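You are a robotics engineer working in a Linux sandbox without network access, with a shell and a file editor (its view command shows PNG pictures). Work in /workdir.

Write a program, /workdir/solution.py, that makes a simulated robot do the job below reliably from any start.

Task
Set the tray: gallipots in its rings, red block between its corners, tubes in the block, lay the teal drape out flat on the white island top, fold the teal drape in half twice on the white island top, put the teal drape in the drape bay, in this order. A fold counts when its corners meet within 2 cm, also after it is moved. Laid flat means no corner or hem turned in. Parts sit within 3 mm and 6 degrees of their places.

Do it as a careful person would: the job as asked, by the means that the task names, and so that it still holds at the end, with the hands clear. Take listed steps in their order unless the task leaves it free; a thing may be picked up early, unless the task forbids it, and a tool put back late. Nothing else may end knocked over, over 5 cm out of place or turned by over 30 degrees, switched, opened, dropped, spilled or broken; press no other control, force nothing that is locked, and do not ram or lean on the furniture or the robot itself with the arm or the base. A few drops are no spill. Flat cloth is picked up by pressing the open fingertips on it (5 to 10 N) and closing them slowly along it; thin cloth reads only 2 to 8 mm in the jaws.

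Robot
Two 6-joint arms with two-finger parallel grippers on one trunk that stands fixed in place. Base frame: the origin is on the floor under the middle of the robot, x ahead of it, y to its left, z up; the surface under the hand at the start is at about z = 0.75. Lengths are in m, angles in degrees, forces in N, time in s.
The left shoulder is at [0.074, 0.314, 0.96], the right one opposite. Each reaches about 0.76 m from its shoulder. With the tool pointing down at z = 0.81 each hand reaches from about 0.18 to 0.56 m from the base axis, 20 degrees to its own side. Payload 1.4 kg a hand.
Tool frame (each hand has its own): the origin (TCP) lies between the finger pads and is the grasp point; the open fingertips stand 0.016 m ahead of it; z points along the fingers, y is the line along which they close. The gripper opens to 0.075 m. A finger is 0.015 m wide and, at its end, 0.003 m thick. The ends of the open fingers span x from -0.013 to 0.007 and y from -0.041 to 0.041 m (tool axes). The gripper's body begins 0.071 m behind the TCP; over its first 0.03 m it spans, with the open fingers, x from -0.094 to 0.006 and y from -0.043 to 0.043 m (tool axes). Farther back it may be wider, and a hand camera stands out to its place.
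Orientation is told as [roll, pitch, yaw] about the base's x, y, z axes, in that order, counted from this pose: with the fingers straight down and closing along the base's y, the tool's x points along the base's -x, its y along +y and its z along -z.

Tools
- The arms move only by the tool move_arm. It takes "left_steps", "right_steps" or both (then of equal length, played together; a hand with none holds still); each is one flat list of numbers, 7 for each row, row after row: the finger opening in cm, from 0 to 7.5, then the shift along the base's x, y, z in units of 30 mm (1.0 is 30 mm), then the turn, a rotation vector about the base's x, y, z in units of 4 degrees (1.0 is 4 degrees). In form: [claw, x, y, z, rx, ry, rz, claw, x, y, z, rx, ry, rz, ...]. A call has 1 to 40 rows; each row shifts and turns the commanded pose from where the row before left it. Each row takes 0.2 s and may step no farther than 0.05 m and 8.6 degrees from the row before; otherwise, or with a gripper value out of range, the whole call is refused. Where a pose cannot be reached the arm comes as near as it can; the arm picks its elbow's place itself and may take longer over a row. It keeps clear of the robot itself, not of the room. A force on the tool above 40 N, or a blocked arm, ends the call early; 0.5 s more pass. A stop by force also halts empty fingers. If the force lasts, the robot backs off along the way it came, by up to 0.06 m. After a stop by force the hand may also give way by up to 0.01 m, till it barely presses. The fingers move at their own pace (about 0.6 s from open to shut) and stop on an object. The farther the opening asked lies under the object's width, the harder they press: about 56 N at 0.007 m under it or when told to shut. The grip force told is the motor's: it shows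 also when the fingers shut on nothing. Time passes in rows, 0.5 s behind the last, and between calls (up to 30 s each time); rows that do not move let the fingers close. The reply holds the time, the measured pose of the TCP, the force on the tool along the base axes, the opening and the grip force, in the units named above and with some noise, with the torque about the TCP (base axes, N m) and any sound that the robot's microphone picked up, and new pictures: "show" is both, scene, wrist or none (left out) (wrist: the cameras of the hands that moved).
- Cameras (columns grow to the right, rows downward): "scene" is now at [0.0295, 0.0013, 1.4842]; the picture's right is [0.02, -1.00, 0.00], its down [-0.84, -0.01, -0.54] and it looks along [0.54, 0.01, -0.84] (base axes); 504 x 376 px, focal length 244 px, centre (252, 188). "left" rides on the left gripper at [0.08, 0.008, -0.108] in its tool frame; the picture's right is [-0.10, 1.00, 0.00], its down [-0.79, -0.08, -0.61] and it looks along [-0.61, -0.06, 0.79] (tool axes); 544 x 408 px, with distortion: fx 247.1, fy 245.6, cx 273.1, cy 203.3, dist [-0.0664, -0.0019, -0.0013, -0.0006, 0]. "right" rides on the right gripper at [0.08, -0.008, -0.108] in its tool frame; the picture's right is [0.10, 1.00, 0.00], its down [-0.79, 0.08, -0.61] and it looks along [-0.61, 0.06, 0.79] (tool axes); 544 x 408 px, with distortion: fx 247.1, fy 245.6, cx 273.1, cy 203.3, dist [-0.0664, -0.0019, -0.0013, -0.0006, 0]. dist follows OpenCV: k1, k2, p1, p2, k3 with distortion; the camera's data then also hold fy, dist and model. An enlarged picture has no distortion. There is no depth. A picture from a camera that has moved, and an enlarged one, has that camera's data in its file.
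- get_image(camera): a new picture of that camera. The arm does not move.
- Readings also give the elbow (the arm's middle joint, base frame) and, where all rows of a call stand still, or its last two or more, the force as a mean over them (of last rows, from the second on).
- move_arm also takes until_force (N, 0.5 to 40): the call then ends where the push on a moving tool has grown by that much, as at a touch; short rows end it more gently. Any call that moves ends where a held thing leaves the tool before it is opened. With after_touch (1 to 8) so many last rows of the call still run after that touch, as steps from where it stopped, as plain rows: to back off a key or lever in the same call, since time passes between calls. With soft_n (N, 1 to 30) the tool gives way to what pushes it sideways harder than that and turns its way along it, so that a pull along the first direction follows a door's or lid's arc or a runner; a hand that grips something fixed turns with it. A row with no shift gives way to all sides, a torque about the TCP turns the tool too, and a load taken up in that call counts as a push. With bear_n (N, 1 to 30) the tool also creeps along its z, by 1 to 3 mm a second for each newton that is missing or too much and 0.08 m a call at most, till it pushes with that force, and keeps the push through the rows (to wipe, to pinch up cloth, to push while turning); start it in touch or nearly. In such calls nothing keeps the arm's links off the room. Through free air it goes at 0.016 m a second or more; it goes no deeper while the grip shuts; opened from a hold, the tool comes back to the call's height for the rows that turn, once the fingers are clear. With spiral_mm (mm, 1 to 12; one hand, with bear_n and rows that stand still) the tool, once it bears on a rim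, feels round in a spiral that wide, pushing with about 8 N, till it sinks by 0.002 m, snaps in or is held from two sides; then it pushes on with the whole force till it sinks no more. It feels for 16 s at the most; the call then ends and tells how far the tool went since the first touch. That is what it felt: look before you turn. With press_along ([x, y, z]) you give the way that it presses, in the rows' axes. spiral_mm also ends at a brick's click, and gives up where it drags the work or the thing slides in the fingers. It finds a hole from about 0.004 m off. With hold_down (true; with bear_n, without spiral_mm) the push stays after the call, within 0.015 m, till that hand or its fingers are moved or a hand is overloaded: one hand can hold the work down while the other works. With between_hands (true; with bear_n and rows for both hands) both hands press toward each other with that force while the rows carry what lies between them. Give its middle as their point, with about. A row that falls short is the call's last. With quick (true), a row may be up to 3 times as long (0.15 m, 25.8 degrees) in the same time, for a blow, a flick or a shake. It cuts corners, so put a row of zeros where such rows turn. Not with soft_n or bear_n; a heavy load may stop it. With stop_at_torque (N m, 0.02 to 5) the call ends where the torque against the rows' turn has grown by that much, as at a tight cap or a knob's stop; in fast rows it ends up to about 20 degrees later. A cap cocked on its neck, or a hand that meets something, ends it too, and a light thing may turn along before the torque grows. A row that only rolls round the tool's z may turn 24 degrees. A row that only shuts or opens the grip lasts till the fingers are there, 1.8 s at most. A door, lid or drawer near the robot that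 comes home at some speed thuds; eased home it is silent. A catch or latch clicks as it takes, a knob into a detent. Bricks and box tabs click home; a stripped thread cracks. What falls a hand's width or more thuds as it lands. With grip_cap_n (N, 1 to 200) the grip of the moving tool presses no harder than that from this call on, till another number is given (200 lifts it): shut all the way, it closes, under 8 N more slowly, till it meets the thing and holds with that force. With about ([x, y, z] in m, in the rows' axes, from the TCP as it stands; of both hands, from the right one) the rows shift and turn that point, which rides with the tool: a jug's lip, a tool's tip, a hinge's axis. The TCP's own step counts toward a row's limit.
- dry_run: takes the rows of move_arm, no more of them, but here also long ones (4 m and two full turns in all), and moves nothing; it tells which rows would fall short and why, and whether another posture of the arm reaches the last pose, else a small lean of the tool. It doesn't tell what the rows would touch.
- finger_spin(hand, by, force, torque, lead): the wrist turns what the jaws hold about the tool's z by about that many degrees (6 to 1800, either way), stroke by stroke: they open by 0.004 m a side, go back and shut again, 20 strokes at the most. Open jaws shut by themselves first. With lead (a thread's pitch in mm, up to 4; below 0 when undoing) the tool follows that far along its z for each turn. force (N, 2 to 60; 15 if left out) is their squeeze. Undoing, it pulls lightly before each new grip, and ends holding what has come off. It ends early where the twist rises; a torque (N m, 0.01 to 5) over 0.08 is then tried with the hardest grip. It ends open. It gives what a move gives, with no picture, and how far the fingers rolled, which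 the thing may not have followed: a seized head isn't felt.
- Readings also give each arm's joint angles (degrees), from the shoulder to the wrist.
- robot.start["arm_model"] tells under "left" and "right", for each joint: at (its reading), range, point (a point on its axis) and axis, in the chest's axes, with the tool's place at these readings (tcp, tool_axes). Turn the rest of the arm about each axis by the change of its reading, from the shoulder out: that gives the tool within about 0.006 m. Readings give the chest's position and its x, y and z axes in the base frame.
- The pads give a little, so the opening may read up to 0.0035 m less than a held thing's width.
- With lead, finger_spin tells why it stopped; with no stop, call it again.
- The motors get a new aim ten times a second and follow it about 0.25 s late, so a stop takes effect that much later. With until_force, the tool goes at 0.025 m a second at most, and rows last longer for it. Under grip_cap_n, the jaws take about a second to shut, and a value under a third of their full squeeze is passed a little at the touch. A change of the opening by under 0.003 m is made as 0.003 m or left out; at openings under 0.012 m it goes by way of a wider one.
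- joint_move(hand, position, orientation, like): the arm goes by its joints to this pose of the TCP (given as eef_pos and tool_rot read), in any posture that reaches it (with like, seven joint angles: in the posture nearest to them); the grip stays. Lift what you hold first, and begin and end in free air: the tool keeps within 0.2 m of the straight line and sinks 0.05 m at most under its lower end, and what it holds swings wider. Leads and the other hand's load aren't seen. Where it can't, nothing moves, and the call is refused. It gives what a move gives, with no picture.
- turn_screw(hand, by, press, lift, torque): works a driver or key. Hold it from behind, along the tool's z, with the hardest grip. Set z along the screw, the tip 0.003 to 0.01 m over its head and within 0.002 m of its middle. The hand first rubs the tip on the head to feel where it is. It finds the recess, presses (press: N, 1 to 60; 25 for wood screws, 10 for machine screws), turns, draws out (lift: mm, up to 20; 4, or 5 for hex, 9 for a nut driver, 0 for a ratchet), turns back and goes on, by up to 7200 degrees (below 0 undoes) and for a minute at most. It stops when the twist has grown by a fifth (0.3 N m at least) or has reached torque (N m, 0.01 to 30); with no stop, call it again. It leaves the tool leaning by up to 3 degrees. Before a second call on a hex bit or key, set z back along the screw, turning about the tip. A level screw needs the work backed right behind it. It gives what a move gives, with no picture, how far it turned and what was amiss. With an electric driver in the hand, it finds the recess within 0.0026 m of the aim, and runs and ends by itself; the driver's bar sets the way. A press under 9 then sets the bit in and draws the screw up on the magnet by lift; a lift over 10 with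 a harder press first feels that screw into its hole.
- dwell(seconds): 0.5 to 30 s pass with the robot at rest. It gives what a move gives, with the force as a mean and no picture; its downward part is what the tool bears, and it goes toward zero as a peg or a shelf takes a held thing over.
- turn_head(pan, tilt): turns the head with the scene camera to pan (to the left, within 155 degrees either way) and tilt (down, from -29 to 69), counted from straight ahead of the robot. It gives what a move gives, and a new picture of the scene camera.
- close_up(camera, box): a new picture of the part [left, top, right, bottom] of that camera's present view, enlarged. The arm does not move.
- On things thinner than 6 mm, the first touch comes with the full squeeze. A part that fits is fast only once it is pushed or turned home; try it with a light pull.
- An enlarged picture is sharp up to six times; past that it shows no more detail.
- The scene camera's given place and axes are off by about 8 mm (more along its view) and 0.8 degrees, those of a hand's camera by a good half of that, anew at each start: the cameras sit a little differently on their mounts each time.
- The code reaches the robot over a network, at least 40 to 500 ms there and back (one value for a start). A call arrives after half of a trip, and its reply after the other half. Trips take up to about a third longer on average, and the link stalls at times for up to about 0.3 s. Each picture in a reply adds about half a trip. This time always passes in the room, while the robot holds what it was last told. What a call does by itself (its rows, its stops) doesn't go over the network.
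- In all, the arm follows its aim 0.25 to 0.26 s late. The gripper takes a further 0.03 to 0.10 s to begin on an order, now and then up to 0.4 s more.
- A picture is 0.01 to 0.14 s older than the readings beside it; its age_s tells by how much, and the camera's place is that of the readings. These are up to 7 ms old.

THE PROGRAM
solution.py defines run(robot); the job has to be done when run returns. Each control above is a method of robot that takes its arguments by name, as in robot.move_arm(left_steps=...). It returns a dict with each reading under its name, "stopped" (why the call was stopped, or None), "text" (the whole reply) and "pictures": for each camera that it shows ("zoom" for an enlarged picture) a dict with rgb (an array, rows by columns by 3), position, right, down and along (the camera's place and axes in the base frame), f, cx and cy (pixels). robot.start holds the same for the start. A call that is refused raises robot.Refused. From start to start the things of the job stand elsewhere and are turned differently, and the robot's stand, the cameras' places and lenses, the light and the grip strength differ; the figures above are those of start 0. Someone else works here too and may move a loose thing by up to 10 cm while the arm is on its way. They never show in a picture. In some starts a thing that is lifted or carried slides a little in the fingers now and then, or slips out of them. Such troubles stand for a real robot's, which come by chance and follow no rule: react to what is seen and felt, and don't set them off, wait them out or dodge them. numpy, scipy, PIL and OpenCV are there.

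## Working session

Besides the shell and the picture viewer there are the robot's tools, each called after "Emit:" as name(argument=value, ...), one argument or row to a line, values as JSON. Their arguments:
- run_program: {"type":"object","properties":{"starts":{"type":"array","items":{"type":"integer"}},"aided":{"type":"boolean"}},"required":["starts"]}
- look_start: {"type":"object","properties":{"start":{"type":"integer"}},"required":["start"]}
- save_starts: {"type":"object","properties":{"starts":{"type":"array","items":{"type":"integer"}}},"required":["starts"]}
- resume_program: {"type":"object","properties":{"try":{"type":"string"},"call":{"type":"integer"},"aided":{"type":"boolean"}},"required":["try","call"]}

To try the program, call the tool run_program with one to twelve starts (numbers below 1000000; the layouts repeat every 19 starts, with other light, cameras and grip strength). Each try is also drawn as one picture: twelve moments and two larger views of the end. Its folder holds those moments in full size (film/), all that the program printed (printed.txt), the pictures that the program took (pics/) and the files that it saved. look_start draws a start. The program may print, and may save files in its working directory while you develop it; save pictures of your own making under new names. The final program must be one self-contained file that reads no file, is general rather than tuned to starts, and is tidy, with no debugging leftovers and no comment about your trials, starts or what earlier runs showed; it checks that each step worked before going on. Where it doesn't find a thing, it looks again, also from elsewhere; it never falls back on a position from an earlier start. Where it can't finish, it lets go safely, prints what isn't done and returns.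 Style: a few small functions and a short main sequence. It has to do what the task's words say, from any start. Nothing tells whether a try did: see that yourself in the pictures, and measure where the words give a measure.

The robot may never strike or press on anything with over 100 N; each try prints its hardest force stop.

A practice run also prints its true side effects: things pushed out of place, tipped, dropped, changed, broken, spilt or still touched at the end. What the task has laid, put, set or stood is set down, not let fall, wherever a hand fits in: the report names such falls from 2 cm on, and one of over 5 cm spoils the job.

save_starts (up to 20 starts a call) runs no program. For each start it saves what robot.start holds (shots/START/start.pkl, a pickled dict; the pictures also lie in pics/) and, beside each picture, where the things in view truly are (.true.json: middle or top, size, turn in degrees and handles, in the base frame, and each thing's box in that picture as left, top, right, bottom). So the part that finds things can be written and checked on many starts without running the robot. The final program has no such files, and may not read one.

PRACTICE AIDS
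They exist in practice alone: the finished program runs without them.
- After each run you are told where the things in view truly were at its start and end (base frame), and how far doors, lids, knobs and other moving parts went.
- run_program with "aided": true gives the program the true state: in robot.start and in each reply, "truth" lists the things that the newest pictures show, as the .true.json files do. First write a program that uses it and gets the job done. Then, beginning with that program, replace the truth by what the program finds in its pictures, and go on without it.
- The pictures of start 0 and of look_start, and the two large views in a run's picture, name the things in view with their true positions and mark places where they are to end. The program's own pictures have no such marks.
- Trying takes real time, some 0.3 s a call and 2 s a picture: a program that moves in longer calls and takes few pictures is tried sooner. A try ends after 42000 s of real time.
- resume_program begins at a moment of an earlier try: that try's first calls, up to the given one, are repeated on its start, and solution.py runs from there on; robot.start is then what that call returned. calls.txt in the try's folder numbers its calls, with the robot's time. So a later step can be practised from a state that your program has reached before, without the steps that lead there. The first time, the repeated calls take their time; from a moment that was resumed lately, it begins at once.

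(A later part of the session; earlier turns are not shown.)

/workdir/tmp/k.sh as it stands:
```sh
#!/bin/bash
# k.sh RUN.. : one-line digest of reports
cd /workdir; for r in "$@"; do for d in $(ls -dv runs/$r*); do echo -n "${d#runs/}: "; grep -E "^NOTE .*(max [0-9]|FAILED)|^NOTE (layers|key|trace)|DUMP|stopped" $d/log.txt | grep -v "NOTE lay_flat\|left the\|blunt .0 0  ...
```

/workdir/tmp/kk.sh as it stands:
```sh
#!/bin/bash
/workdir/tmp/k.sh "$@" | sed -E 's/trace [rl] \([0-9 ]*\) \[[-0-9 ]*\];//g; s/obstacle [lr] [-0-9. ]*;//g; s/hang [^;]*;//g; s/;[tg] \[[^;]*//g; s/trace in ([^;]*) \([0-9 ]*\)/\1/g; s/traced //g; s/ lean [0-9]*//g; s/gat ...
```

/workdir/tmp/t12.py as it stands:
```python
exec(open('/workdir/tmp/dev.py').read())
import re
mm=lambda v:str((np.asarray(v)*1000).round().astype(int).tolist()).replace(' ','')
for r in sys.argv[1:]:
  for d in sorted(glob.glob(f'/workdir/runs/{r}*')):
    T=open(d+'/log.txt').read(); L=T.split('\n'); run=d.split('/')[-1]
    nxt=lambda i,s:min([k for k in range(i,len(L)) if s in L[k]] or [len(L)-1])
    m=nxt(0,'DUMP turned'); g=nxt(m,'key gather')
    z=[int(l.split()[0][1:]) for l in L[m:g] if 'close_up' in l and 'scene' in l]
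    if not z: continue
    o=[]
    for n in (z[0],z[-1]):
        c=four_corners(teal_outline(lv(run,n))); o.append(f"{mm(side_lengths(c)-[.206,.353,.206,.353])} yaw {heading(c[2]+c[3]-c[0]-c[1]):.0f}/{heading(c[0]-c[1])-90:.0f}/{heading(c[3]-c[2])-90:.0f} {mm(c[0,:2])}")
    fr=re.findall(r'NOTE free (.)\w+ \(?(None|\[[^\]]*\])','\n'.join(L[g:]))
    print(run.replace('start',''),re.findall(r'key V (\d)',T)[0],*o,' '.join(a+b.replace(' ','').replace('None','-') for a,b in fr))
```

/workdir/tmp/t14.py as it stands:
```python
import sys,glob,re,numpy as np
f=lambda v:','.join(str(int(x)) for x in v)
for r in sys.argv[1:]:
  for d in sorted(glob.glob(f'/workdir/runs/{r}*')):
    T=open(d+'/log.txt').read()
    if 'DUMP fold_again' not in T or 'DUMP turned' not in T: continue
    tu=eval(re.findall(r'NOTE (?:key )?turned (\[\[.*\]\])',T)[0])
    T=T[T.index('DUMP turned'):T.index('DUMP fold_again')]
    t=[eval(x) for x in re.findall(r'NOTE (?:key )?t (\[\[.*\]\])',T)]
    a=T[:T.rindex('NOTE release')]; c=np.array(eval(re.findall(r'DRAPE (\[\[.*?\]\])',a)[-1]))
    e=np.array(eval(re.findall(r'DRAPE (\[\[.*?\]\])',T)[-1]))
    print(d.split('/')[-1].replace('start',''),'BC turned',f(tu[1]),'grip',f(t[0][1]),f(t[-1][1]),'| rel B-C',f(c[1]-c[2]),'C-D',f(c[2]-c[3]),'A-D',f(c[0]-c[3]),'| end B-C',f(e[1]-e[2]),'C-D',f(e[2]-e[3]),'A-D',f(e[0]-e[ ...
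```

```bash
cd /workdir && cat dev/p5_drape.py
```

```text
# ---------------------------------------------------------------- holding the drape by a hem

FINGER_END = 0.016
EMPTY = 0.0008                 # shut jaws that read less hold no cloth
TWO_LAYERS = (0.00205, 0.0036)  # what they read on two flat layers
BITE, BESIDE = 0.0365, 0.008   # a hem is taken with one finger so far inside it and one so far beside it
LEANS, ROLLS = np.arange(-36, 73, 6), np.arange(-42, 91, 6)
LOW_TILTS = [(lean, roll) for lean in range(0, 43, 6) for roll in (54, 48, 42)]


class Hold:
    """A hand's place on a hem, so far along it from a corner; `inward` points across the hem into the cloth."""

    def __init__(self, arm, corner, along, reach, inward, yaw=-90, lean=0):
        self.arm, self.corner, self.along, self.reach, self.inward = arm, corner, along, reach, inward
        self.yaw, self.lean, self.roll = yaw, lean, 0

    @property
    def tip(self):
        return placed(self.arm.pose, [0, 0, FINGER_END])

    def pose(self, tip, lean, roll):
        """The tool's pose, leaning along the hem and rolled inwards about it, with the fingertips there."""
        upright = hand_pose(tip, heading(self.inward) + self.yaw, lean)
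        axes = turn(np.cross(self.inward, UP) * np.radians(roll)) @ upright[:3, :3]
        return frame(tip - axes @ [0, 0, FINGER_END], axes)

    def place(self, corner):
        """Where the fingertips belong when the corner lies there."""
        return level(corner + (self.along + self.inward) * self.reach, TOP)

    def sight(self, view, doubt):
        """Finds the corner, and the hand's place on the hem, in a picture; tells whether both show."""
        points = teal_outline(view)
        corner = sight_corner(points, self.corner, self.along, self.inward, doubt) if self.reach else self.corner
        hem = None if corner is None else sight_hem(points, corner + self.along * self.reach, self.inward)
        if hem is not None:
            self.corner, self.hem = corner, level(hem, TOP)
        return hem is not None

    def ease(self, tips, roll, other, rolls=ROLLS, force=0):
        """The lean and roll nearest to the wanted ones that reach these places at ease beside the other arm."""
        best = (np.inf, None)
        for cost, *tilt in sorted((1.5 * abs(a - self.lean) + abs(b - roll), a, b) for a in LEANS for b in rolls):
            if cost >= best[0]:
                break
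            for tip in tips:
                cost += self.arm.strain(self.pose(tip, *tilt), other, force) / len(tips) if cost < best[0] else 0
            best = min(best, (cost, tilt), key=lambda option: option[0])
        if best[1] is None:
            raise Failed(f"the drape is out of the {self.arm.side} arm's reach")
        return best[1]


def look_at_hem(rig, hold, tilt):
    """Brings the hand over its place on the hem, and returns a picture that shows the corner."""
    arm = hold.arm
    for back, doubt in ((0.07, 0.04), (0.15, 0.12), (0.07, 0.04), (0.11, 0.04), (0.15, 0.04)):
        tip = level(hold.corner + hold.along * hold.reach + hold.inward * 0.01, TOP)
        away = unit(UP * 0.4 - hold.pose(tip, *hold.ease([tip], tilt, NO_BALLS))[:3, 2])
        over = tip + away * back
        rig.travel({arm: hold.pose(over, *hold.ease([tip + UP * 0.01, over], tilt, rig.hull_beside(arm)))})
        view = rig.look(arm)
        if hold.sight(view, doubt) and doubt < 0.05:
            return view
    raise Slipped("the drape's hem was not where it had been seen")


def scoop(rig, hold):
    """Presses one fingertip on the cloth, and sweeps the hem up against it with the other."""
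    arm, force = hold.arm, 10
    for bite in BITE + np.array([0, 0.003, 0.006, 0.009]):
        arm.opening = opening = bite + BESIDE
        widths = np.r_[np.arange(opening, 0.0115, -0.005), 0]
        tilts = np.degrees(0.0006 / np.maximum(widths, 0.02))
        view, aim = look_at_hem(rig, hold, tilts[0]), bite + 0.0015
        for excess in np.arange(0.002, 0.009, 0.001):
            tip = hold.hem + hold.inward * (aim - opening / 2)
            lean, _ = hold.ease([tip, tip + hold.inward * opening / 2], tilts[0], rig.hull_beside(arm), tilts[:1], force)
            lower = rig.press(arm, hold.pose(tip, lean, tilts[0]), force)
            view.refresh()
            hold.sight(view, 0.04)
            off = (hold.tip - hold.hem) @ hold.inward + opening / 2 - bite
            log('NOTE press', arm.side, round(lower, 4), 'lean', lean, 'off', round(off, 4), 'J3', round(np.degrees(arm.angles[2])))
            if abs(lower) < 0.004 and -0.0015 < off < excess:
                break
            aim -= np.clip(off / 2, -0.002, 0.002) * (abs(lower) < 0.004)
        inner = level(hold.tip + hold.inward * opening / 2, TOP)
        poses = [hold.pose(inner - hold.inward * max(width, 0.003) / 2, lean, tilt) for width, tilt in zip(widths, tilts)]
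        if rig.play({arm: arm.aims(poses[1:], -force * UP)}, {arm: widths[1:]}):
            rig.grip([arm], 0)
        poses = [shifted(pose, UP * 0.012) for pose in poses]
        rig.move({arm: poses[-1:]}, speed=0.05, learn=False)
        hold.taken = (inner - hold.hem) @ hold.inward
        log('NOTE scoop', arm.side, arm.width, 'taken', round(hold.taken, 4), 'reach', round((inner - hold.corner) @ hold.along, 4))
        if arm.width > EMPTY:
            hold.reach, hold.start, hold.lean = (inner - hold.corner) @ hold.along, inner, lean
            return
        rig.play({arm: arm.aims(poses[::-1], np.zeros(3))}, {arm: widths[::-1]})
        rig.move({arm: [shifted(poses[0], UP * 0.04)]})
    raise Failed("the drape's hem could not be picked up")


def gather(rig, hold, slant):
    """Sets a fingertip on the table on either side of a corner, and shuts them on all its layers."""
    arm, force = hold.arm, 9
    for hold.reach in hold.reach + np.array([0, 0.003, 0.006]):
        arm.opening, hold.lean = min(OPEN, 3 * hold.reach + 0.028), 6
        view, hold.lean = look_at_hem(rig, hold, 0), slant
        for _ in range(4):
            lean, _ = hold.ease([hold.place(hold.corner)], 0, rig.hull_beside(arm), [0], force)
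            lower = rig.press(arm, hold.pose(hold.place(hold.corner), lean, 0), force)
            view.refresh()
            hold.sight(view, 0.04)
            if max(abs(lower), apart(hold.tip, hold.place(hold.corner))) < 0.004:
                break
        pose, hold.start = hold.pose(level(hold.tip, TOP), lean, 0), level(hold.tip, TOP)
        widths = np.r_[np.arange(arm.opening - 0.008, 0.0115, -0.008), 0]
        if rig.play({arm: arm.aims([pose] * len(widths), -force * UP)}, {arm: widths}):
            rig.grip([arm], 0)
        log('NOTE key gather', arm.side[0], arm.width, 'lean', lean, ((hold.tip - hold.corner) @ np.c_[hold.inward, hold.along] * 1000).round())
        taken = (hold.tip - hold.corner) @ (hold.inward + hold.along) / 2
        rig.move({arm: [shifted(pose, UP * 0.012)]}, speed=0.05, learn=False)
        if arm.width > EMPTY:
            hold.reach, hold.taken, hold.lean = taken, taken, lean
            return
        rig.grip([arm], OPEN)
        rig.move({arm: [shifted(pose, UP * 0.05)]})
    raise Failed("the drape's corner could not be picked up")


def lower_finger(hold, tilt, along, inward, up, opening=OPEN):
    """The pose of the rolled hand that has its lower fingertip so far along, inwards and up from the corner."""
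    across = hold.inward * np.cos(np.radians(tilt[1])) + UP * np.sin(np.radians(tilt[1]))
    tip = level(hold.corner, TOP + up) + hold.along * along + hold.inward * inward
    return hold.pose(tip + across * (opening / 2 + 0.003), *tilt)


def easiest_tilt(rig, hold, steps):
    """The least strain with which the lower finger takes these steps, and the lean and roll for it."""
    other = rig.hull_beside(hold.arm) - [0, 0, 0, 0.008]
    return min((max(hold.arm.strain(lower_finger(hold, tilt, *step), other) for step in steps)
                + 0.1 * abs(tilt[0] - 24) - tilt[1], tilt) for tilt in LOW_TILTS)


def face_corner(rig, hold, last_step):
    """Sets the lower finger on the top in front of the corner, and finds the corner from there."""
    arm, points, beside = hold.arm, survey_drape(rig), (0.01, -0.028)
    arm.opening, hold.corner = OPEN, points[(points @ (hold.along + hold.inward)).argmin()]
    _, tilt = easiest_tilt(rig, hold, [(*beside, 0), last_step])
    log('PEEK', _N[0]); log('NOTE trace', arm.side[0], tilt, mm(hold.corner[:2]))
    rig.travel({arm: lower_finger(hold, tilt, *beside, 0.05)})
    rig.feel_top(arm, lower_finger(hold, tilt, *beside, 0), 4)
    seen = sight_corner(teal_outline(rig.look(arm)), hold.corner, hold.along, hold.inward, 0.05)
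    hold.corner = hold.corner if seen is None else seen


def slip_under(rig, hold, holder, depth, space):
    """Slips the lower finger under the hem beside the hand that holds it up; tells whether cloth covers it now."""
    arm, (far, aside) = hold.arm, (holder.tip - hold.corner) @ np.c_[hold.along, hold.inward]
    ways = []
    for along in far - space - np.array([0, 0.006, 0.015, 0.025, 0.035]):
        hem = (aside - holder.taken) * along / far
        steps = [(along, hem - 0.028, 0.015), (along, hem - 0.01, 0.008), (along, hem + depth - 0.003, 0.008)]
        strain, tilt = easiest_tilt(rig, hold, steps)
        ways.append((strain - 1500 * along, tilt, steps))
    _, tilt, steps = min(ways)
    hold.lean, hold.roll = tilt
    log('NOTE trace in', mm([far, aside, far - steps[0][0]]), tilt)
    poses = [lower_finger(hold, tilt, *step) for step in steps]
    if rig.move({arm: [shifted(arm.pose, UP * 0.015), *poses[:2]]}, 0.08) or rig.move({arm: poses[2:]}, 0.04, learn=False):
        return False
    view = rig.look(arm)
    log('PEEKE', _N[0])
    finger = [[(0, np.copysign(y, -arm.pose[2, 1]), 0.008) for y in np.linspace(0.035, 0.045, 11)]]
    return view.sample(teal_mask(view).astype(np.float32), placed(arm.pose, finger)).min() > 0.5


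def raised(hold, height):
    """Where a hand holds its corner up so that the hem runs taut to the other corner."""
    return hold.start + (hold.inward + hold.along / 3) * height ** 2 / 0.2 + UP * height


def run_to_corner(rig, hold, steps):
    """Runs the lower finger along under the hem, and shuts the jaws on the corner; tells whether they hold two layers."""
    arm, (_, tilt) = hold.arm, easiest_tilt(rig, hold, [steps[0], steps[-1]])
    halfway = lower_finger(hold, np.mean([tilt, (hold.lean, hold.roll)], 0), 0.06, steps[0][1] + 0.006, 0.001)
    poses, (hold.lean, hold.roll) = [lower_finger(hold, tilt, *step) for step in steps], tilt
    if rig.move({arm: [halfway, poses[0]]}, speed=0.05, push=-1.5 * UP):
        return False
    log(TRUTH and log('PEEKC', rig.look(arm).n) or None)
    if rig.play({arm: arm.aims(poses, np.zeros(3))}, {arm: [step[3] for step in steps]}):
        rig.grip([arm], 0)
    log('NOTE key traced', arm.side[0], arm.width); peek(rig, arm); pairs(rig, 't')
    return TWO_LAYERS[0] < arm.width < TWO_LAYERS[1]


def take_corner(rig, hold, holder, lift, space):
    """Takes a corner by its faces, while the other hand holds the hem up so high and so far from where the finger enters."""
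    for height, depth in ((lift, 0.028), (lift + 0.008, 0.032)):
        steps = [(0.02, depth, 0.007 * (1 - width / OPEN), width) for width in (*np.arange(OPEN, 0.012, -0.01), 0)]
        carry(rig, {holder: [raised(holder, height)]}, speed=0.08)
        face_corner(rig, hold, steps[-1])
        if slip_under(rig, hold, holder, depth, space) and run_to_corner(rig, hold, steps):
            hold.reach, hold.taken, hold.start = 0.023, 0.014, level(hold.tip, TOP)
            return
        log('NOTE key missed')
        hold.arm.opening = max(hold.arm.opening, 0.02)
        carry(rig, {hold: hold.tip + np.array([[0, 0.005], [0.045, 0.01], [0.045, 0.07]]) @ [-hold.inward, UP]}, speed=0.06)
        rest(rig, [hold.arm])
    raise Slipped("the drape's corner could not be taken between the fingers")


def carry(rig, ways, tilts=None, speed=0.12, push=(0, 0, 0)):
    """Takes the fingertips of each hold through its points, all in step; tilts holds yaw, lean and roll for each."""
    last, paths = {hold: hold.tip for hold in ways}, {hold.arm: [] for hold in ways}
    hulls = {arm: arm.hull(arm.angles + arm.offsets) for arm in rig.arms}
    for index, ends in enumerate(zip(*ways.values())):
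        count = int(max(np.linalg.norm(end - last[hold]) for hold, end in zip(ways, ends)) / (0.6 * speed)) + 1
        for hold, tilt in zip(ways, np.broadcast_to(tilts[index], (2, 3)) if tilts else []):
            hold.yaw, hold.lean, hold.roll = tilt
        for tips in np.linspace(list(last.values()), ends, count + 1)[1:]:
            for hold, tip in zip(ways, tips):
                arm, other = hold.arm, hulls[rig.other(hold.arm)]
                pose = hold.pose(tip, *hold.ease([tip], hold.roll, other))
                paths[arm].append(pose)
                hulls[arm] = arm.hull(arm.solve(pose)[0] + arm.offsets)
        last = dict(zip(ways, ends))
    if rig.move(paths, speed=speed, push=push) or any(hold.arm.opening == 0 and hold.arm.width < EMPTY for hold in ways):
        raise Slipped("the drape slipped out of the fingers")


def let_go(rig, ends, opening=0.06, stroke=()):
    """Opens the fingers at these places just over the top, so that the hem unrolls, and withdraws by way of a stroke."""
    rig.settle({hold.arm: shifted(hold.arm.pose, end - hold.tip) for hold, end in ends.items()}, 0.0015, 2)
    log(note_release(rig, ends))
    arms = [hold.arm for hold in ends]
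    rig.grip(arms, opening, round(opening / 0.02))
    way = np.array([*stroke, (0.03, 0.09)] if stroke else [(0, 0.06), (0, 0.11)])
    carry(rig, {hold: level(hold.tip, TOP) + way @ [hold.inward, UP] for hold in ends}, speed=0.06 if stroke else 0.12)
    rest(rig, arms)


def rest(rig, arms):
    for arm in arms[::-1]:
        rig.travel({arm: rest_pose(arm)})


# ---------------------------------------------------------------- sliding the drape under the fingertips

def touch_cloth(rig, arm, point, force, lean=0, opening=0.012, yaw=None):
    """Presses the fingertips on the cloth, and returns the hand's place."""
    tip = level(point, CLOTH)
    hold = Hold(arm, tip, toward(90), 0, toward(0), arm.bearing(tip) if yaw is None else yaw, lean)
    pose = hold.pose(tip, *hold.ease([tip, tip + UP * 0.04], 0, rig.hull_beside(arm), [0], force))
    arm.opening = opening
    rig.travel({arm: shifted(pose, UP * 0.04)})
    rig.feel_top(arm, pose, force)
    return hold


def lift_fingers(rig, holds):
    carry(rig, {hold: hold.tip + np.outer([0.012, 0.045], UP) for hold in holds}, speed=0.08)


def slide_cloth(rig, arm, point, shift):
    """Presses the fingertips on the cloth and slides it along."""
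    hold = touch_cloth(rig, arm, point, 5)
    end, way = hold.tip + shift, unit(shift)
    for lead in (0, 1, 1):
        short = (end - hold.tip) @ way
        if short > 0.002:
            carry(rig, {hold: [end + way * short * lead]}, speed=0.04, push=5 * (0.5 * way - UP))
< truncated lines 276-279 >
...------------------------------------------ spreading, folding and stowing the drape

def within_reach(rig):
    """The ends of the drape's near hem, after they have been pushed clear of the robot."""
    for _ in range(3):
        left, right = near_hem(survey_drape(rig))
        across = unit(left - right)
        ends = [(rig.left, left, -across), (rig.right, right, across)]
        close = [(arm, end, along) for arm, end, along in ends if end[0] < 0.258]
        for arm, end, along in close:
            slide_cloth(rig, arm, end + np.cross(across, UP) * 0.05 + along * 0.05, toward(0) * (0.28 - end[0]))
            rest(rig, [arm])
        if not close:
            return left, right
    raise Failed("the drape's hem lies too near the robot")


def spread(rig, tray):
    """Lifts the drape by its near hem till it hangs free, swings it out and lays it down towards the robot."""
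    left, right = within_reach(rig)
    across = unit(left - right)
    inward = np.cross(across, UP)
    holds = [Hold(rig.left, left, -across, 0.015, inward), Hold(rig.right, right, across, 0.015, inward)]
    for hold in holds:
        scoop(rig, hold)
    high = DRAPE[0] - holds[0].taken + V('clear', 0.045)
    carry(rig, {hold: [hold.start + inward * 0.1 + UP * 0.17, hold.start + inward * 0.12 + UP * high] for hold in holds},
          [(-90, 0, 20), (-90, 0, 60)])
    rim = placed(tray, TRAY_RIM).min(0)
    corner = level([max(0.262, rim[0] - 0.017), rim[1] - 0.037], TOP)
    span, run = DRAPE[1] + 0.006 - holds[0].reach - holds[1].reach, 0.625 - corner[0]
    for hold in holds:
        hold.inward, hold.lean = toward(0), 0
    ends = {hold: corner + [hold.taken, -holds[0].reach - aside, 0] for hold, aside in zip(holds, (0, span))}
    carry(rig, {hold: [end + [run - 0.135, 0, high]] for hold, end in ends.items()}, [(-90, 0, 75)])
    rig.call("dwell", seconds=1.5)
    log(hang(rig))
    path = np.array([[run, 0, high], [run, 0, high - V('drop', 0.026)], [run, 0, high - 0.07], [run - 0.025, 0, run - 0.025],
                     [0.2, 0, 0.225], [0.04, 0, 0.07]])
    carry(rig, {hold: end + path for hold, end in ends.items()}, [(-90, 0, roll) for roll in (75, 75, 75, 70, 45, 36)], speed=0.23)
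    ends = {hold: end + [0.006, 0, 0.028] for hold, end in ends.items()}
    carry(rig, {hold: [end] for hold, end in ends.items()}, speed=0.08)
    let_go(rig, ends)


def draw_out(rig, other, end, beside, length):
    """Draws the corner at the end of a side outwards if a ridge keeps that side short of its length."""
    way, short = unit(end - other), length - np.linalg.norm(end - other)
    if short > 0.012:
        log('NOTE key draw', mm(short))
        slide_cloth(rig, rig.right, end - way * 0.06 + unit(beside - end) * 0.045, way * min(short - 0.004, 0.05))
        rest(rig, [rig.right])


def lay_flat(rig, tray):
    for _ in range(4):
        spread(rig, tray)
        for order in (1, -1, None):
            points = survey_drape(rig)
            log('PEEK', _N[0]); corners()
            if has_size(points, DRAPE, 0.015):
                log('NOTE key blunt', np.array(blunt_corners(points)).astype(int))
                if not any(blunt_corners(points)):
                    return
                break
            if order:
                log('NOTE key smooth', order)
                for side in ([0, 3, 2], [1, 2, 3]):
                    draw_out(rig, *four_corners(points)[::order][side], DRAPE[0])
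    raise Failed("the drape would not lie flat")


def far_corner(view, hold, guess, doubts):
    """The corner that lies across the cloth from this hold, as near to the guess as it shows; or None."""
    points = teal_outline(view)
    sightings = [sight_corner(points, guess, hold.along, -hold.inward, doubt) for doubt in doubts]
    return next((corner for corner in sightings if corner is not None), None)


def near_holds(rig, reach, yaw=-90):
    left, right, far_right, far_left = four_corners(survey_drape(rig))
    way = unit(far_left + far_right - left - right)
    across = np.cross(way, UP)
    return [Hold(*place, reach, way, yaw) for place in zip(rig.arms, (left, right), (across, -across))]


class Fold:
    """Two held corners on their way to the free ones; the fingers let go so far aside and short of these as leads tell."""

    def __init__(self, rig, holds, length, leads):
        self.rig, self.holds, self.leads, self.way = rig, holds, leads, holds[0].inward
        self.length, self.taken = length, np.mean([hold.taken for hold in holds])
        self.half = length / 2 - 0.018 - self.taken
        self.free, self.views = {}, {}

    def draw_up(self, far, tilts):
        """Lifts the held corners till the free ones are drawn to this distance from the robot."""
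        near = np.mean([hold.corner[0] for hold in self.holds])
        ahead, high = 0.25 - near - self.taken, self.length + 0.325 - self.taken - far
        rise = np.array([[0, 0.06], [ahead, self.half], [ahead, high], [ahead + 0.03, self.half]]) @ [self.way, UP]
        carry(self.rig, {hold: hold.start + hold.along * 0.003 + rise for hold in self.holds}, tilts)
        self.free = {hold: hold.corner + self.way * (far - near) for hold in self.holds}

    def sight(self, hold, view, doubts=(0.06, 0.1)):
        """Looks for the corner on which this hold is to land; one that has not been seen yet is taken to move with it."""
        corner = far_corner(view, hold, self.free[hold], doubts)
        log(note_free(hold, corner, self.free))
        if corner is not None:
            self.views[hold], shift = view, corner - self.free[hold]
            for other in set(self.holds) - set(self.views) | {hold}:
                self.free[other] = self.free[other] + shift

    def ends(self, height):
        return {hold: level(self.free[hold], TOP + height) + hold.along * (hold.reach + aside) - self.way * (hold.taken + short)
                for hold, (aside, short) in zip(self.holds, self.leads)}

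    def close_in(self, stages, tilts=None):
        """Takes the hands through places so far short of their ends and so high."""
        carry(self.rig, {hold: end + np.array(stages) @ [-self.way, UP] for hold, end in self.ends(0).items()}, tilts, 0.09)

    def lay_over(self):
        for stage in (None, (0.5, 0.7), (0.27, 0.5)):
            if stage:
                self.close_in([self.half * np.array(stage)])
            for hold in self.holds[::-1]:
                self.sight(hold, self.rig.look(hold.arm))

    def feel(self):
        """Touches the lower half with each hand, and sights the corners again from the height that this tells."""
        for hold in self.holds:
            pose = hold.arm.pose
            self.rig.feel_top(hold.arm, shifted(pose, UP * (TOP + 0.006 - hold.tip[2])), 4)
            self.rig.move({hold.arm: [pose]}, speed=0.05, learn=False)
            if hold in self.views:
                self.views[hold].refresh()
                self.sight(hold, self.views[hold])
            self.sight(hold, self.rig.look(hold.arm), [0.016])
            log('PEEKF', _N[0])


def check_size(rig, sides, fault):
    if not has_size(survey_drape(rig), sides, V('play', 0.025)):
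        raise Failed(fault)


def flip_hem(rig, spot, way, clear):
    """Pins the cloth with one fingertip, and opens the other one along it to push a turned hem over."""
    arm, force, widths = rig.left if spot[1] > -0.08 else rig.right, 7, np.linspace(0.015, OPEN, 13)
    hold, tilts = Hold(arm, spot, np.cross(way, UP), 0, way), np.degrees(clear / widths)
    lean, _ = hold.ease([spot, spot + way * 0.06], tilts[-1], rig.hull_beside(arm), tilts[-1:], force)
    poses = [hold.pose(level(spot, CLOTH) + way * width / 2, lean, tilt) for width, tilt in zip(widths, tilts)]
    arm.opening = widths[0]
    rig.travel({arm: shifted(poses[0], UP * 0.04)})
    rig.feel_top(arm, poses[0], force)
    rig.play({arm: arm.aims(poses[1:], -force * UP)}, {arm: widths[1:]})
    log(TRUTH and log('PEEKL', rig.look(arm).n) or None)
    carry(rig, {hold: level(hold.tip, CLOTH) + np.array([[0, 0.007], [0.02, 0.009], [0.02, 0.05]]) @ [way, UP]}, speed=0.05)
    rest(rig, [arm])


def unroll_hem(rig):
    """Turns the hem of the folded drape's upper half out, wherever it has stayed turned back."""
    for share, clear in ((30, 0.0015), (85, 0.0008), (50, 0.0003), (15, 0), (70, -0.0005), (30, -0.001), (None, None)):
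        view, points = picture_drape(rig)
        corners = four_corners(points)
        lip, way = turned_hem(view, corners), unit([-1, -1, 1, 1] @ corners)
        if not len(lip):
            return
        log('NOTE key lip', len(lip)); log('PEEK', _N[0]); pairs(None, 'key')
        if share:
            asides, backs = ((lip - corners[3]) @ np.c_[np.cross(way, UP), -way]).T
            aside = np.percentile(asides, share, method="nearest")
            back = np.percentile(backs[np.abs(asides - aside) < 0.02], 85) + 0.028
            flip_hem(rig, corners[3] + np.cross(way, UP) * np.clip(aside, 0.025, DRAPE[1] - 0.025) - way * back, way, clear)
    raise Failed("the drape's hem stays turned back")


def fold_once(rig, tray):
    holds = near_holds(rig, 0.015)
    for hold in holds[::-1]:
        scoop(rig, hold)
    fold = Fold(rig, holds, DRAPE[0], V('leads1', [(0.003, 0.009), (0.004, 0.001)]))
    fold.draw_up(max(0.46, tray[0, 3] + 0.145), [(-90, 0, 0)] * 4)
    fold.lay_over()
    fold.close_in([(0.02, 0.047), (0, 0.027)], [[(-90, 30, roll), (-90, 0, roll)] for roll in (-18, -30)])
    let_go(rig, fold.ends(0.027))
    unroll_hem(rig)
    check_size(rig, DRAPE / [2, 1], "the corners of the first fold do not meet")


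def left_bound(tray):
    """How far to the left the folded drape may swing, well clear of the tray and within both hands' reach."""
    return placed(tray, TRAY_RIM)[:, 1].min() / 3 - 0.035


def turn_strip(rig, tray):
    """Turns the folded drape to the right by a quarter, sliding it under the fingertips of both hands."""
    corners, edge = four_corners(survey_drape(rig)), left_bound(tray)
    turned = heading(max([[1, -1, -1, 1], [-1, -1, 1, 1]] @ corners, key=np.linalg.norm)) - 90
    knots = np.array([[*corners.mean(0)[:2], turned], [0.43, edge - 0.235, -30], [0.47, edge - 0.215, -60], [0.5, edge - 0.165, -96]])
    knots = knots[[True, *(knots[1:3, 2] < turned), True]]
    path = np.vstack([knots[0], *(np.linspace(a, b, 4)[1:] for a, b in zip(knots, knots[1:]))])
    lefts, rights = np.swapaxes([placed(upright(level(place, CLOTH), place[2]), [[-0.078, 0.03, 0], [V('turn_at', 0.0), -0.135, 0]])
                                 for place in path], 0, 1)
    left = touch_cloth(rig, rig.left, lefts[0], 4, 30, 0.004)
    right = touch_cloth(rig, rig.right, rights[0], 4, 12, 0.004, V('turn_yaw', 75))
    tilts = [[(left.yaw, 30, 0), (right.yaw + angle, 12, 0)] for angle in path[1:, 2] - path[0, 2]]
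    carry(rig, {left: lefts[1:], right: rights[1:]}, tilts, 0.08, -4 * UP)
    lift_fingers(rig, [left, right])
    rest(rig, rig.arms)


def make_room(rig, tray):
    """Slides the turned strip away, so that both hands fit in at its near end."""
    corners = four_corners(survey_drape(rig))
    shift = [min(0.43, tray[0, 3] + 0.11) - corners[:2, 0].min(), left_bound(tray) - 0.085 - corners[0, 1], 0]
    slide_cloth(rig, rig.right, corners.mean(0) - [0, 0.016, 0], shift)
    rest(rig, [rig.right])
    draw_out(rig, *four_corners(survey_drape(rig))[:3], STRIP[1])
    check_size(rig, STRIP, "the first fold came apart as the drape was turned")


def take_end(rig):
    """Takes both corners at the near end of the strip by their faces: each hand holds the end up for the other."""
    holds = left, right = near_holds(rig, 0.012, -45)
    corners, right.yaw = [hold.corner for hold in holds], 90
    gather(rig, left, V('slant', 30))
    carry(rig, {left: [raised(left, height) for height in (0.02, 0.035, 0.048)]}, [(-55, 42, 0), (-72, 48, 0), (-90, 54, -12)], 0.1)
    take_corner(rig, right, left, V('lift', 0.055), 0.04)
    carry(rig, {left: [raised(left, 0.035), raised(left, 0.012) - left.inward * 0.012],
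                right: [raised(right, 0.025), raised(right, 0.04)]},
          [[(-70, 36, 0), (90, 36, 30)], [(-45, 30, 0), (90, 54, 0)]], 0.08)
    let_go(rig, {left: left.tip}, 0.05)
    log(pairs(rig, 'g'))
    left.yaw = -90
    take_corner(rig, left, right, 0.044, 0.048)
    for hold, corner in zip(holds, corners):
        hold.corner, hold.start = corner, hold.place(corner)
    return holds


def fold_again(rig, tray):
    make_room(rig, tray)
    tilts = [[(-90, 24, roll), (90, 24, roll)] for roll in (24, 0, 0, 0, -24, -36)]
    fold = Fold(rig, take_end(rig), DRAPE[1], V('leads2', [(0.01, 0.031), (-0.006, 0.012)]))
    fold.draw_up(0.46, tilts[:4])
    log(None); box = fold.free[fold.holds[1]] + [[0.07, 0.12, 0], [-0.17, -0.1, 0]]; log('PEEKS', rig.zoom(box).n)
    fold.lay_over()
    fold.close_in([(0.03, 0.033), (0.02, 0.018)], tilts[4:])
    fold.feel()
    fold.close_in([(0, 0.018)])
    log('PEEKM', rig.zoom(box).n); log('PEEKR', rig.look(rig.right).n)
    let_go(rig, fold.ends(0.018), 0.04, [(0.02, 0.022), (0.035, 0.037)])
    log('PEEKZ', rig.zoom(box).n)
    check_size(rig, DRAPE[::-1] / 2, "the corners of the second fold do not meet")


def press_crease(rig):
    """Presses the open fingertips on the crease, all along it."""
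    points = survey_drape(rig)
    left, right = four_corners(points)[:2]
    along, last = unit(right - left), apart(left, right) - OPEN - 0.016
    for start in (0, 0.025, 0.05, last):
        spot = left + along * (start + OPEN / 2 + 0.008)
        edge = sight_hem(points, spot, np.cross(UP, along))
        spot = (spot if edge is None else edge) + np.cross(UP, along) * 0.008
        lift_fingers(rig, [touch_cloth(rig, rig.right, spot, 8, opening=OPEN, yaw=heading(along) + 90)])
    rest(rig, [rig.right])


def stow(rig, tray):
    """Slides the packet beside the bay, and draws it over the rim by the corner where its creases meet."""
    press_crease(rig)
    corners = four_corners(survey_drape(rig))
    log(pairs(None, 'key p', FOUR))
    slide_cloth(rig, rig.right, corners.mean(0), level(placed(tray, BAY + [-0.01, -0.2, 0]), CLOTH) - corners[0])
    rest(rig, [rig.right])
    hold = near_holds(rig, V('stow_reach', 0.014), -45)[0]
    log(pairs(None, 'key s', FOUR))
    gather(rig, hold, 42)
    log(pairs(rig, 'key h', FOUR))
    path = placed(tray, BAY + [[0.035, -0.19, 0.04], [0.07, -0.125, 0.05], [0.045, -0.02, 0.04], [0.005, 0.062, 0.03],
                               [-0.072, 0.095, 0.014]])
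    carry(rig, {hold: path}, [(yaw, 24, 0) for yaw in (-58, -78, -74, -65, -54)], 0.08)
    log(pairs(rig, 'key c', FOUR))
    let_go(rig, {hold: path[-1]})
    points = placed(np.linalg.inv(tray), survey_drape(rig)) - BAY
    log('NOTE key bay', mm(points.min(0)[:2]), mm(points.max(0)[:2])); pairs(None, 'key b', FOUR)
    if np.abs(points[:, :2]).max() > BAY_HALF + 0.02:
        raise Failed("the drape does not lie within its bay")
```

```bash
cd /workdir && ./tmp/kk.sh 112 2>/dev/null | grep -E "^112_(97|98|99|100|104)" ; python3 tmp/t12.py 112; python3 tmp/t14.py 112; python3 tmp/t19.py 112
```

```text
112_97: V 1;@21;@59;lip 173;[-57 -27 31,10 14 13] max 70;fold_once [-5 -8 18,11 12 13] max 20;@111;turned [-5 4 18,11 -12 13] max 20;@123;G 33 [13. 10.];[164 42 46];r 26;[141 47 48];l 23;fold_again [-7 -11 7,15 -6 0,8 -7 6] max 23;@222;p [-7 -13 4,14 -8 0,5 -9 4] max 21;s [-8 -12 4,13 -7 0,4 -8 4] max 21;G 23 [19. 14.];h [-8 -12 5,13 -7 0,5 -8 6] max 22;c [-6 -9 8,12 -6 3,4 -6 13] max 18;bay [-94 -108,123 115];b [-6 -9 7,12 -6 2,4 -6 12] max 18;stow [-6 -9 7,12 -6 2,4 -6 12] max 18;@275;
112_98: V 2;@23;@64;fold_once [-16 5 18,-6 11 18] max 24;@99;turned [4 11 12,10 7 18] max 21;@111;G 32 [ 6. 11.];[167 53 40];r 2;missed;[166 60 40];r 24;[159 44 63];l 28;fold_again [4 6 3,0 22 2,0 10 9] max 22;@219;p [4 6 3,0 22 2,-2 10 8] max 22;s [6 4 3,6 21 2,2 10 8] max 21;G 4 [15. 18.];h [6 5 3,6 21 2,0 10 7] max 21;c [4 10 2,4 26 3,-3 15 6] max 26;bay [-118 -110,94 138];b [4 10 2,5 26 3,-3 15 6] max 26;stow [4 10 2,5 26 3,-3 15 6] max 26;@270;
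112_99: V 1;@21;@52;fold_once [4 -3 17,6 8 12] max 17;@87;turned [3 -8 12,8 -6 11] max 14;@99;FAILED Failed(the first fold came apart as the drape was turned) fold_again 1800 make_room 1777 check_size 1700;
112_100: V 2;@21;@56;fold_once [0 -1 17,8 7 12] max 17;@93;turned [0 -3 15,6 -8 12] max 15;@107;G 24 [10. 11.];[163 47 40];r 24;[138 46 48];l 24;fold_again [0 -10 2,22 10 0,13 16 3] max 29;@200;p [0 -10 2,22 10 0,13 15 2] max 29;s [-2 -9 2,26 6 0,19 11 2] max 31;G 42 [10. 17.];h [-2 -9 2,29 5 0,22 9 2] max 34;c [2 -2 9,32 12 -1,25 13 2] max 34;bay [-118 -124,76 115];b [2 -2 9,33 12 -1,25 13 2] max 35;stow [2 -2 9,33 12 -1,25 13 2] max 35;@254;
112_104: V 2;@21;@52;fold_once [1 -9 19,1 8 17] max 21;@95;turned [-6 -6 20,7 0 15] max 21;@107;G 2 [ 9. 10.];[181 32 40];r 24;[159 39 73];l 24;clearance 0.023;fold_again [-3 -12 13,9 12 0,0 -1 6] max 29;@198;p [-3 -13 11,6 10 2,-5 -3 6] max 26;s [-3 -14 11,6 9 2,-5 -3 6] max 26;G 34 [11. 14.];h [-3 -14 10,6 10 2,-5 -3 6] max 26;c [-6 -13 6,7 10 2,-8 -1 5] max 26;bay [-94 -99,108 125];b [-6 -12 6,7 11 2,-8 0 5] max 26;stow [-6 -12 6,7 11 2,-8 0 5] max 26;@248;
112_100 2 [-16,9,-4,6] yaw 1/5/5 [317,-52] [-10,23,-1,9] yaw -3/-2/2 [446,-68] r- l- r[-8,15] l- r[0,0] l[2,-4] l[-1,1] l- r[0,-3] r[-4,-13]
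112_101 1 [0,10,-6,-3] yaw -1/0/4 [331,-43] [-13,27,-7,5] yaw -5/-6/0 [437,-81] r- l[-3,-6] r[-5,-4] l[-1,0] r[-1,2] l[0,1] l[-1,2] l[2,0] r[-1,-3] r[-6,-5]
112_102 2 [-11,21,-4,1] yaw -3/-3/2 [327,-41] [-11,26,-5,8] yaw -9/-9/-4 [455,-73] r- l- r[-3,-1] l[-1,3] r[-1,-4] l[1,0] l[0,0] l[1,-1] r[1,3] r[-6,-5]
112_103 1 [-17,23,-6,-5] yaw 1/-1/8 [326,-63] [-14,28,-6,5] yaw -2/-2/5 [418,-98] r[-10,36] l- r[4,-7] l[5,-13] r[2,-14] l[2,1] l[-1,1] l- r[-2,-5] r[-4,-3]
112_104 2 [-36,13,-4,2] yaw 3/5/8 [316,-124] [-14,16,-4,12] yaw 5/7/8 [411,-127] r[-24,31] l- r[3,2] l[2,-3] r[2,1] l[-2,-1] l[-2,2] l[-7,-4] r[-2,-6] r[-1,-4]
112_105 1 [4,8,-3,-5] yaw -0/2/6 [334,-69] [4,10,-6,8] yaw -3/1/2 [426,-111] r[-5,21] l- r[-1,0] l[-3,-15] r[-1,-4] l[1,0] l[0,0] l[-2,-1] r[0,1] r[-3,-8]
112_94 1 [-25,21,-5,-11] yaw 3/2/11 [323,-70] [-8,27,-6,6] yaw 0/0/6 [431,-92] r- l- r[7,32] l- r[2,2] l[-8,-9] l[-1,2] l- r[-2,-9] r[4,-4]
112_95 1 [-18,17,-8,-7] yaw -5/-5/2 [333,-54] [-18,23,-7,2] yaw -7/-7/-1 [435,-98] r[-11,29] l- r[1,-12] l[4,3] r[5,-5] l[-1,0] l[0,0] l[-3,2] r[-3,-5] r[3,0]
112_96 2 [-26,20,-5,-23] yaw 4/-1/12 [329,-75] [-6,23,-5,-4] yaw 3/2/9 [402,-96] r[-11,25] l- r[3,-7] l[4,-9] r[1,-2] l[1,0] l[-2,2] l[-12,2] r[-1,-4] r[-3,0]
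112_97 1 [-17,12,-13,5] yaw -5/-6/-4 [338,-75] [-18,19,-13,14] yaw -5/-5/-3 [440,-123] r- l- r[-9,24] l- r[2,2] l[2,5] l[-1,1] l[4,1] r[-3,-8] r[1,-7]
112_98 2 [-29,18,-1,-11] yaw 12/10/19 [293,-88] [-7,21,-2,-5] yaw 10/10/17 [422,-66] r[-6,24] l- r[5,-13] l[-4,-2] r[1,-1] l[0,2] l[-1,0] l- r[0,-3] r[-2,-7]
112_99 1 [-16,4,-4,-54] yaw 15/10/27 [323,-101] [6,7,-4,-32] yaw 13/11/22 [416,-108] 
112_100 BC turned 6,-8,12 grip 2,-7,2 2,-6,-7 | rel B-C 0,-8,-4 C-D -20,5,54 A-D 0,-10,3 | end B-C 9,-6,-3 C-D 13,16,3 A-D 0,-10,2 max 29
112_101 BC turned 7,-10,14 grip 2,6,1 2,1,-3 | rel B-C -1,1,-4 C-D -9,-5,47 A-D 2,-6,7 | end B-C 8,-1,-2 C-D 1,-10,5 A-D 2,-7,1 max 14
112_102 BC turned 8,-5,16 grip 4,12,1 2,8,3 | rel B-C 1,8,-2 C-D -16,-1,44 A-D -1,-7,7 | end B-C 11,6,-4 C-D -7,-8,6 A-D 0,-8,2 max 13
112_103 BC turned 9,-7,15 grip 4,-10,0 2,-7,-10 | rel B-C -1,-11,-6 C-D -14,-7,52 A-D 2,-8,7 | end B-C 3,-11,-4 C-D 9,-2,6 A-D 2,-9,1 max 17
112_104 BC turned 7,0,15 grip -5,12,5 1,10,8 | rel B-C 2,12,2 C-D -22,-7,45 A-D -5,-9,18 | end B-C 9,13,-6 C-D 0,-1,6 A-D -3,-12,13 max 29
112_105 BC turned 6,-8,12 grip 1,9,1 2,8,2 | rel B-C 0,8,-4 C-D -28,-22,50 A-D 2,-8,11 | end B-C 4,3,-2 C-D -5,-13,5 A-D 3,-9,2 max 14
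112_94 BC turned 7,-6,14 grip 0,5,2 1,4,-1 | rel B-C 0,4,-3 C-D -19,-10,47 A-D 3,-6,6 | end B-C 7,3,-3 C-D 2,-4,5 A-D 3,-7,2 max 9
112_95 BC turned 11,-11,11 grip 4,3,0 1,-2,-4 | rel B-C 0,-4,-4 C-D -20,-7,49 A-D 3,-5,14 | end B-C 5,-4,-2 C-D 0,-6,5 A-D 4,-9,1 max 11
112_96 BC turned 8,-4,15 grip 2,3,1 1,3,-2 | rel B-C 0,1,-5 C-D -19,-9,48 A-D -1,-12,5 | end B-C 6,2,-2 C-D 1,-7,4 A-D -1,-12,1 max 12
112_97 BC turned 11,-12,13 grip 4,-7,-2 2,-3,-9 | rel B-C -1,-5,-7 C-D -17,-7,53 A-D -7,-11,6 | end B-C 7,1,-6 C-D 8,-7,6 A-D -7,-11,7 max 23
112_98 BC turned 10,7,18 grip 19,46,20 -3,26,-9 | rel B-C -7,21,-19 C-D -22,6,50 A-D 4,8,10 | end B-C 0,12,-7 C-D 0,10,9 A-D 4,6,3 max 22
112_100 (24, 54) off -3,-10 head 5,0 finger 22,35 | 13,1,-39 5,0,-42 | off 0,-13 6,1,-47 end C-D [13 16]
112_101 (12, 54) off -4,-9 head 0,3 finger 21,31 | 13,-1,-34 2,-2,-38 | off 1,-11 3,-3,-43 end C-D [  1 -10]
112_102 (24, 54) off -12,-14 head -3,0 finger 21,26 | 8,-1,-32 -4,1,-38 | off -8,-7 -6,-1,-31 end C-D [-7 -8]
112_103 (30, 54) off 1,-7 head 6,5 finger 22,34 | 12,1,-38 8,0,-42 | off 4,-9 6,0,-46 end C-D [ 9 -2]
112_104 (24, 54) off -6,-6 head 5,-1 finger 19,28 | 6,4,-34 9,4,-29 | off -4,-11 12,5,-35 end C-D [ 0 -1]
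112_105 (24, 54) off -14,-11 head -3,0 finger 23,33 | 8,0,-34 1,3,-41 | off -12,-14 8,3,-41 end C-D [ -5 -13]
112_94 (24, 54) off 10,-10 head 20,1 finger 21,26 | 8,2,-35 14,-2,-30 | off 8,-11 6,4,-40 end C-D [ 2 -4]
112_95 (12, 54) off -1,-8 head 8,4 finger 29,37 | 14,0,-35 5,-3,-38 | off -2,-12 7,2,-42 end C-D [ 0 -6]
112_96 (30, 54) off -14,-13 head -4,-5 finger 21,31 | 10,3,-36 9,4,-35 | off -8,-4 1,1,-37 end C-D [ 1 -7]
112_97 (24, 54) off 9,-7 head 14,5 finger 20,28 | 12,0,-35 10,1,-38 | off 7,-17 14,8,-49 end C-D [ 8 -7]
112_98 (24, 54) off -28,1 head -16,7 finger 23,27 | 2,3,-39 3,6,-36 | off -20,7 -3,-1,-36 end C-D [ 0 10]
```

```bash
cd /workdir && cat dev/p4_drape_sight.py; cat dev/p6_main.py; cat tmp/v6.py
```

```text
# ---------------------------------------------------------------- seeing the drape

CLOTH = TOP + 0.002                # height of the drape's hems
DRAPE = np.array([0.412, 0.353])    # its length and width
STRIP = np.array([0.362, 0.199])    # the same once it is folded and turned


def teal_mask(view):
    """The drape's pixels, with those that its sheen makes pale."""
    red, green, blue = colours(view)
    hue, strength = (blue < 1.12 * green) & (blue > red), (green - red - 4) / (green + red + 1)
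    _, labels = cv2.connectedComponents((hue & (strength > 0.075)).astype(np.uint8))
    sure = np.bincount(labels[hue & (strength > 0.22)], minlength=labels.max() + 1)
    return (sure > np.maximum(20, 0.02 * np.bincount(labels.ravel())))[labels] & (labels > 0)


def teal_outline(view, z=CLOTH):
    """Points along the drape's outline, where it shows against something light."""
    mask = teal_mask(view)
    if mask.sum() < 100:
        return np.zeros((0, 3))
    pixels = outline(view, mask, view.rgb[..., 0])
    lightest = cv2.dilate(colours(view)[0], np.ones((17, 17)))[tuple(np.round(pixels).astype(int).T[::-1])]
    return view.on_level(pixels[lightest > 1.3 * np.median(view.rgb[..., 0][mask]) + 15], z)


def flat_points(points):
    return np.asarray(points, np.float32)[:, :2].copy()


def picture_drape(rig):
    """An enlarged picture of the drape from the head, and the drape's outline in it."""
    for view in head_views(rig):
        patches = [view.on_level(pixels_of(blob), CLOTH) for blob in blobs(teal_mask(view), 300)]
        patch = next((patch for patch in patches if np.linalg.norm(patch.mean(0)[:2]) < 0.85), None)
        if patch is not None and view.shows(view.project(patch)).all():
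            hull = cv2.convexHull(flat_points(patch))
            close = rig.zoom(np.vstack([patch + [0.03, 0.03, 0], patch - [0.03, 0.03, 0]]))
            points = teal_outline(close)
            points = points[[cv2.pointPolygonTest(hull, point, True) > -0.015 for point in flat_points(points)]]
            if len(points) > 100:
                return close, points
    raise Failed("the drape was not found")


def survey_drape(rig):
    return picture_drape(rig)[1]


def near_hem(points):
    """The left and right ends of the widest side that faces the robot and is about straight."""
    hull = cv2.approxPolyDP(cv2.convexHull(flat_points(points)), 0.005, True)[:, 0]
    hull = np.c_[hull, np.full(len(hull), CLOTH)]
    sides = [(a, b) for a in hull for b in hull
             if a[1] > b[1] and ((a - hull) @ np.cross(unit(a - b), UP)).max() < 0.022]
    return max(sides, key=lambda side: side[0][1] - side[1][1])


def four_corners(points):
    """The corners of an outline: near left, near right, far right and far left."""
    yaw = wrapped(cv2.minAreaRect(flat_points(points))[2], 90)
    return np.array([points[(points @ toward(yaw + angle)).argmax()] for angle in (135, 225, 315, 45)])


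def side_lengths(corners):
    return np.linalg.norm(corners - np.roll(corners, -1, axis=0), axis=1)


def sight_corner(points, guess, along, inward, doubt):
    """The corner of an outline, near the guess, from which its sides run these two ways; or None."""
    near = points[np.linalg.norm((points - guess)[:, :2], axis=1) < doubt + 0.015]
    if not len(near):
        return None
    tip = corner = near[(near @ (along + inward)).argmin()]
    for way, across in ((along, inward), (inward, along)):
        run, aside = (points - tip) @ way, (points - tip) @ across
        aside = aside[(np.abs(run - 0.02) < 0.011) & (np.abs(aside + 0.4 * run) < run)]
        if len(aside) < 3:
            return None
        corner = corner + across * np.median(aside)
    return corner if apart(corner, guess) < doubt else None


def sight_hem(points, guess, inward):
    """The point of an outline that lies straight in or out from the guess; or None."""
    depth, aside = (points - guess) @ inward, (points - guess) @ np.cross(UP, inward)
    depth = depth[(np.abs(aside) < 0.025) & (np.abs(depth) < 0.03)]
    return guess + inward * np.median(depth) if len(depth) >= 6 else None


def has_size(points, sides, play):
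    """Whether an outline is a rectangle with these sides, ahead and across, so that nothing is turned in or out."""
    corners = four_corners(points)
    polygon = flat_points(corners)
    astray = np.percentile([abs(cv2.pointPolygonTest(polygon, point, True)) for point in flat_points(points)], 99)
    log('NOTE size', ((side_lengths(corners) - np.tile(sides[::-1], 2)) * 1000).round(), round(astray * 1000))
    return max(*np.abs(side_lengths(corners) - np.tile(sides[::-1], 2)), astray) < play


def blunt_corners(points):
    """Tells for each corner whether its tip is turned in."""
    corners = four_corners(points)
    return [np.ptp(points[(points - corner) @ way < 0.006] @ np.cross(UP, way)) > 0.0185
            for corner, way in zip(corners, unit(corners.mean(0) - corners))]


def turned_hem(view, corners):
    """Points where the upper half of the folded drape has an edge well short of the far side."""
    back = unit([1, 1, -1, -1] @ corners)
    grid = np.linspace(corners[3], corners[2], 300)[12:-12] + np.arange(0.025, 0.095, 0.001)[:, None, None] * back
    shade = cv2.blur(np.log(view.sample(colours(view)[1], grid) + 10), (7, 1))
    edges = np.abs(shade[3:] - shade[:-3]) > 0.1
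    return grid[3:][edges & (edges.any(0).sum() > 20)]


# ---------------------------------------------------------------- the job

def set_down(rig):
    holding = [arm for arm in rig.arms if arm.opening == 0 and arm.width > EMPTY]
    if holding:
        rig.move({arm: [shifted(arm.pose, UP * min(0, TOP + 0.028 - arm.point[2]))] for arm in holding}, 0.06, until_force=15)
        rig.grip(holding, min(OPEN, holding[0].width + 0.04), 2)


def clear_hands(rig):
    """Sets down whatever the hands hold, and takes them clear."""
    for step in (lambda: set_down(rig), lambda: withdraw(rig, rig.right), lambda: withdraw(rig, rig.left)):
        try:
            step()
        except (Failed, rig.robot.Refused):
            for arm in rig.arms:
                arm.aim = arm.angles


JOB = [("set the tray", set_tray), ("lay the drape out flat", lay_flat), ("fold the drape in half", fold_once),
       ("turn it for the second fold", turn_strip), ("fold it in half again", fold_again), ("put the drape in its bay", stow)]


def attempt(rig, tray, step):
    """Takes a step, and begins it anew with clear hands if something gets away."""
    for _ in range(2):
        try:
            return step(rig, tray)
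        except Slipped:
            log('NOTE key RETRY', sys.exc_info()[1])
            clear_hands(rig)
    return step(rig, tray)


def run(robot):
    rig, to_do = Rig(robot), list(JOB)
    try:
        tray = get_bearings(rig)
        while to_do:
            attempt(rig, tray, to_do[0][1])
            log(stage(rig, tray, to_do[0][1].__name__))
            del to_do[0]
    except (Failed, robot.Refused) as trouble:
        log(failed())
        clear_hands(rig)
        print(f"Stopped because {trouble}. Not done: {', '.join(name for name, _ in to_do)}.")
# v6.py cols scale regex runs: all pictures named by the markers
exec(open('/workdir/tmp/dev.py').read())
import re
ims=[]; cols,sc=int(sys.argv[1]),float(sys.argv[2])
for a in sys.argv[4:]:
  for d in sorted(glob.glob('/workdir/runs/'+(a.replace('_','_start') if '_' in a else a+'*'))):
    run=d.split('/')[-1]; T=open(d+'/log.txt').read()
    for m in sys.argv[3].split(','):
      m,_,k=m.partition(':'); ns=re.findall(m+r' (\d+)',T)
      for n in (eval(f'ns[{k}:][:1]') if k else ns):
        im=cv2.resize(bgr(lv(run,int(n))),(int(520*sc),int(390*sc)),interpolation=cv2.INTER_AREA); cv2.putText(im,f'{run.replace("start","")}#{n}',(3,12),0,0.42,(0,0,255)); ims.append(im)
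tile(ims,cols)
```

```bash
cd /workdir && python3 tmp/v6.py 4 0.85 PEEKS,PEEKM:0,PEEKR,PEEKZ 112_100 112_98 112_104 112_105
```

```text
(no output)
```

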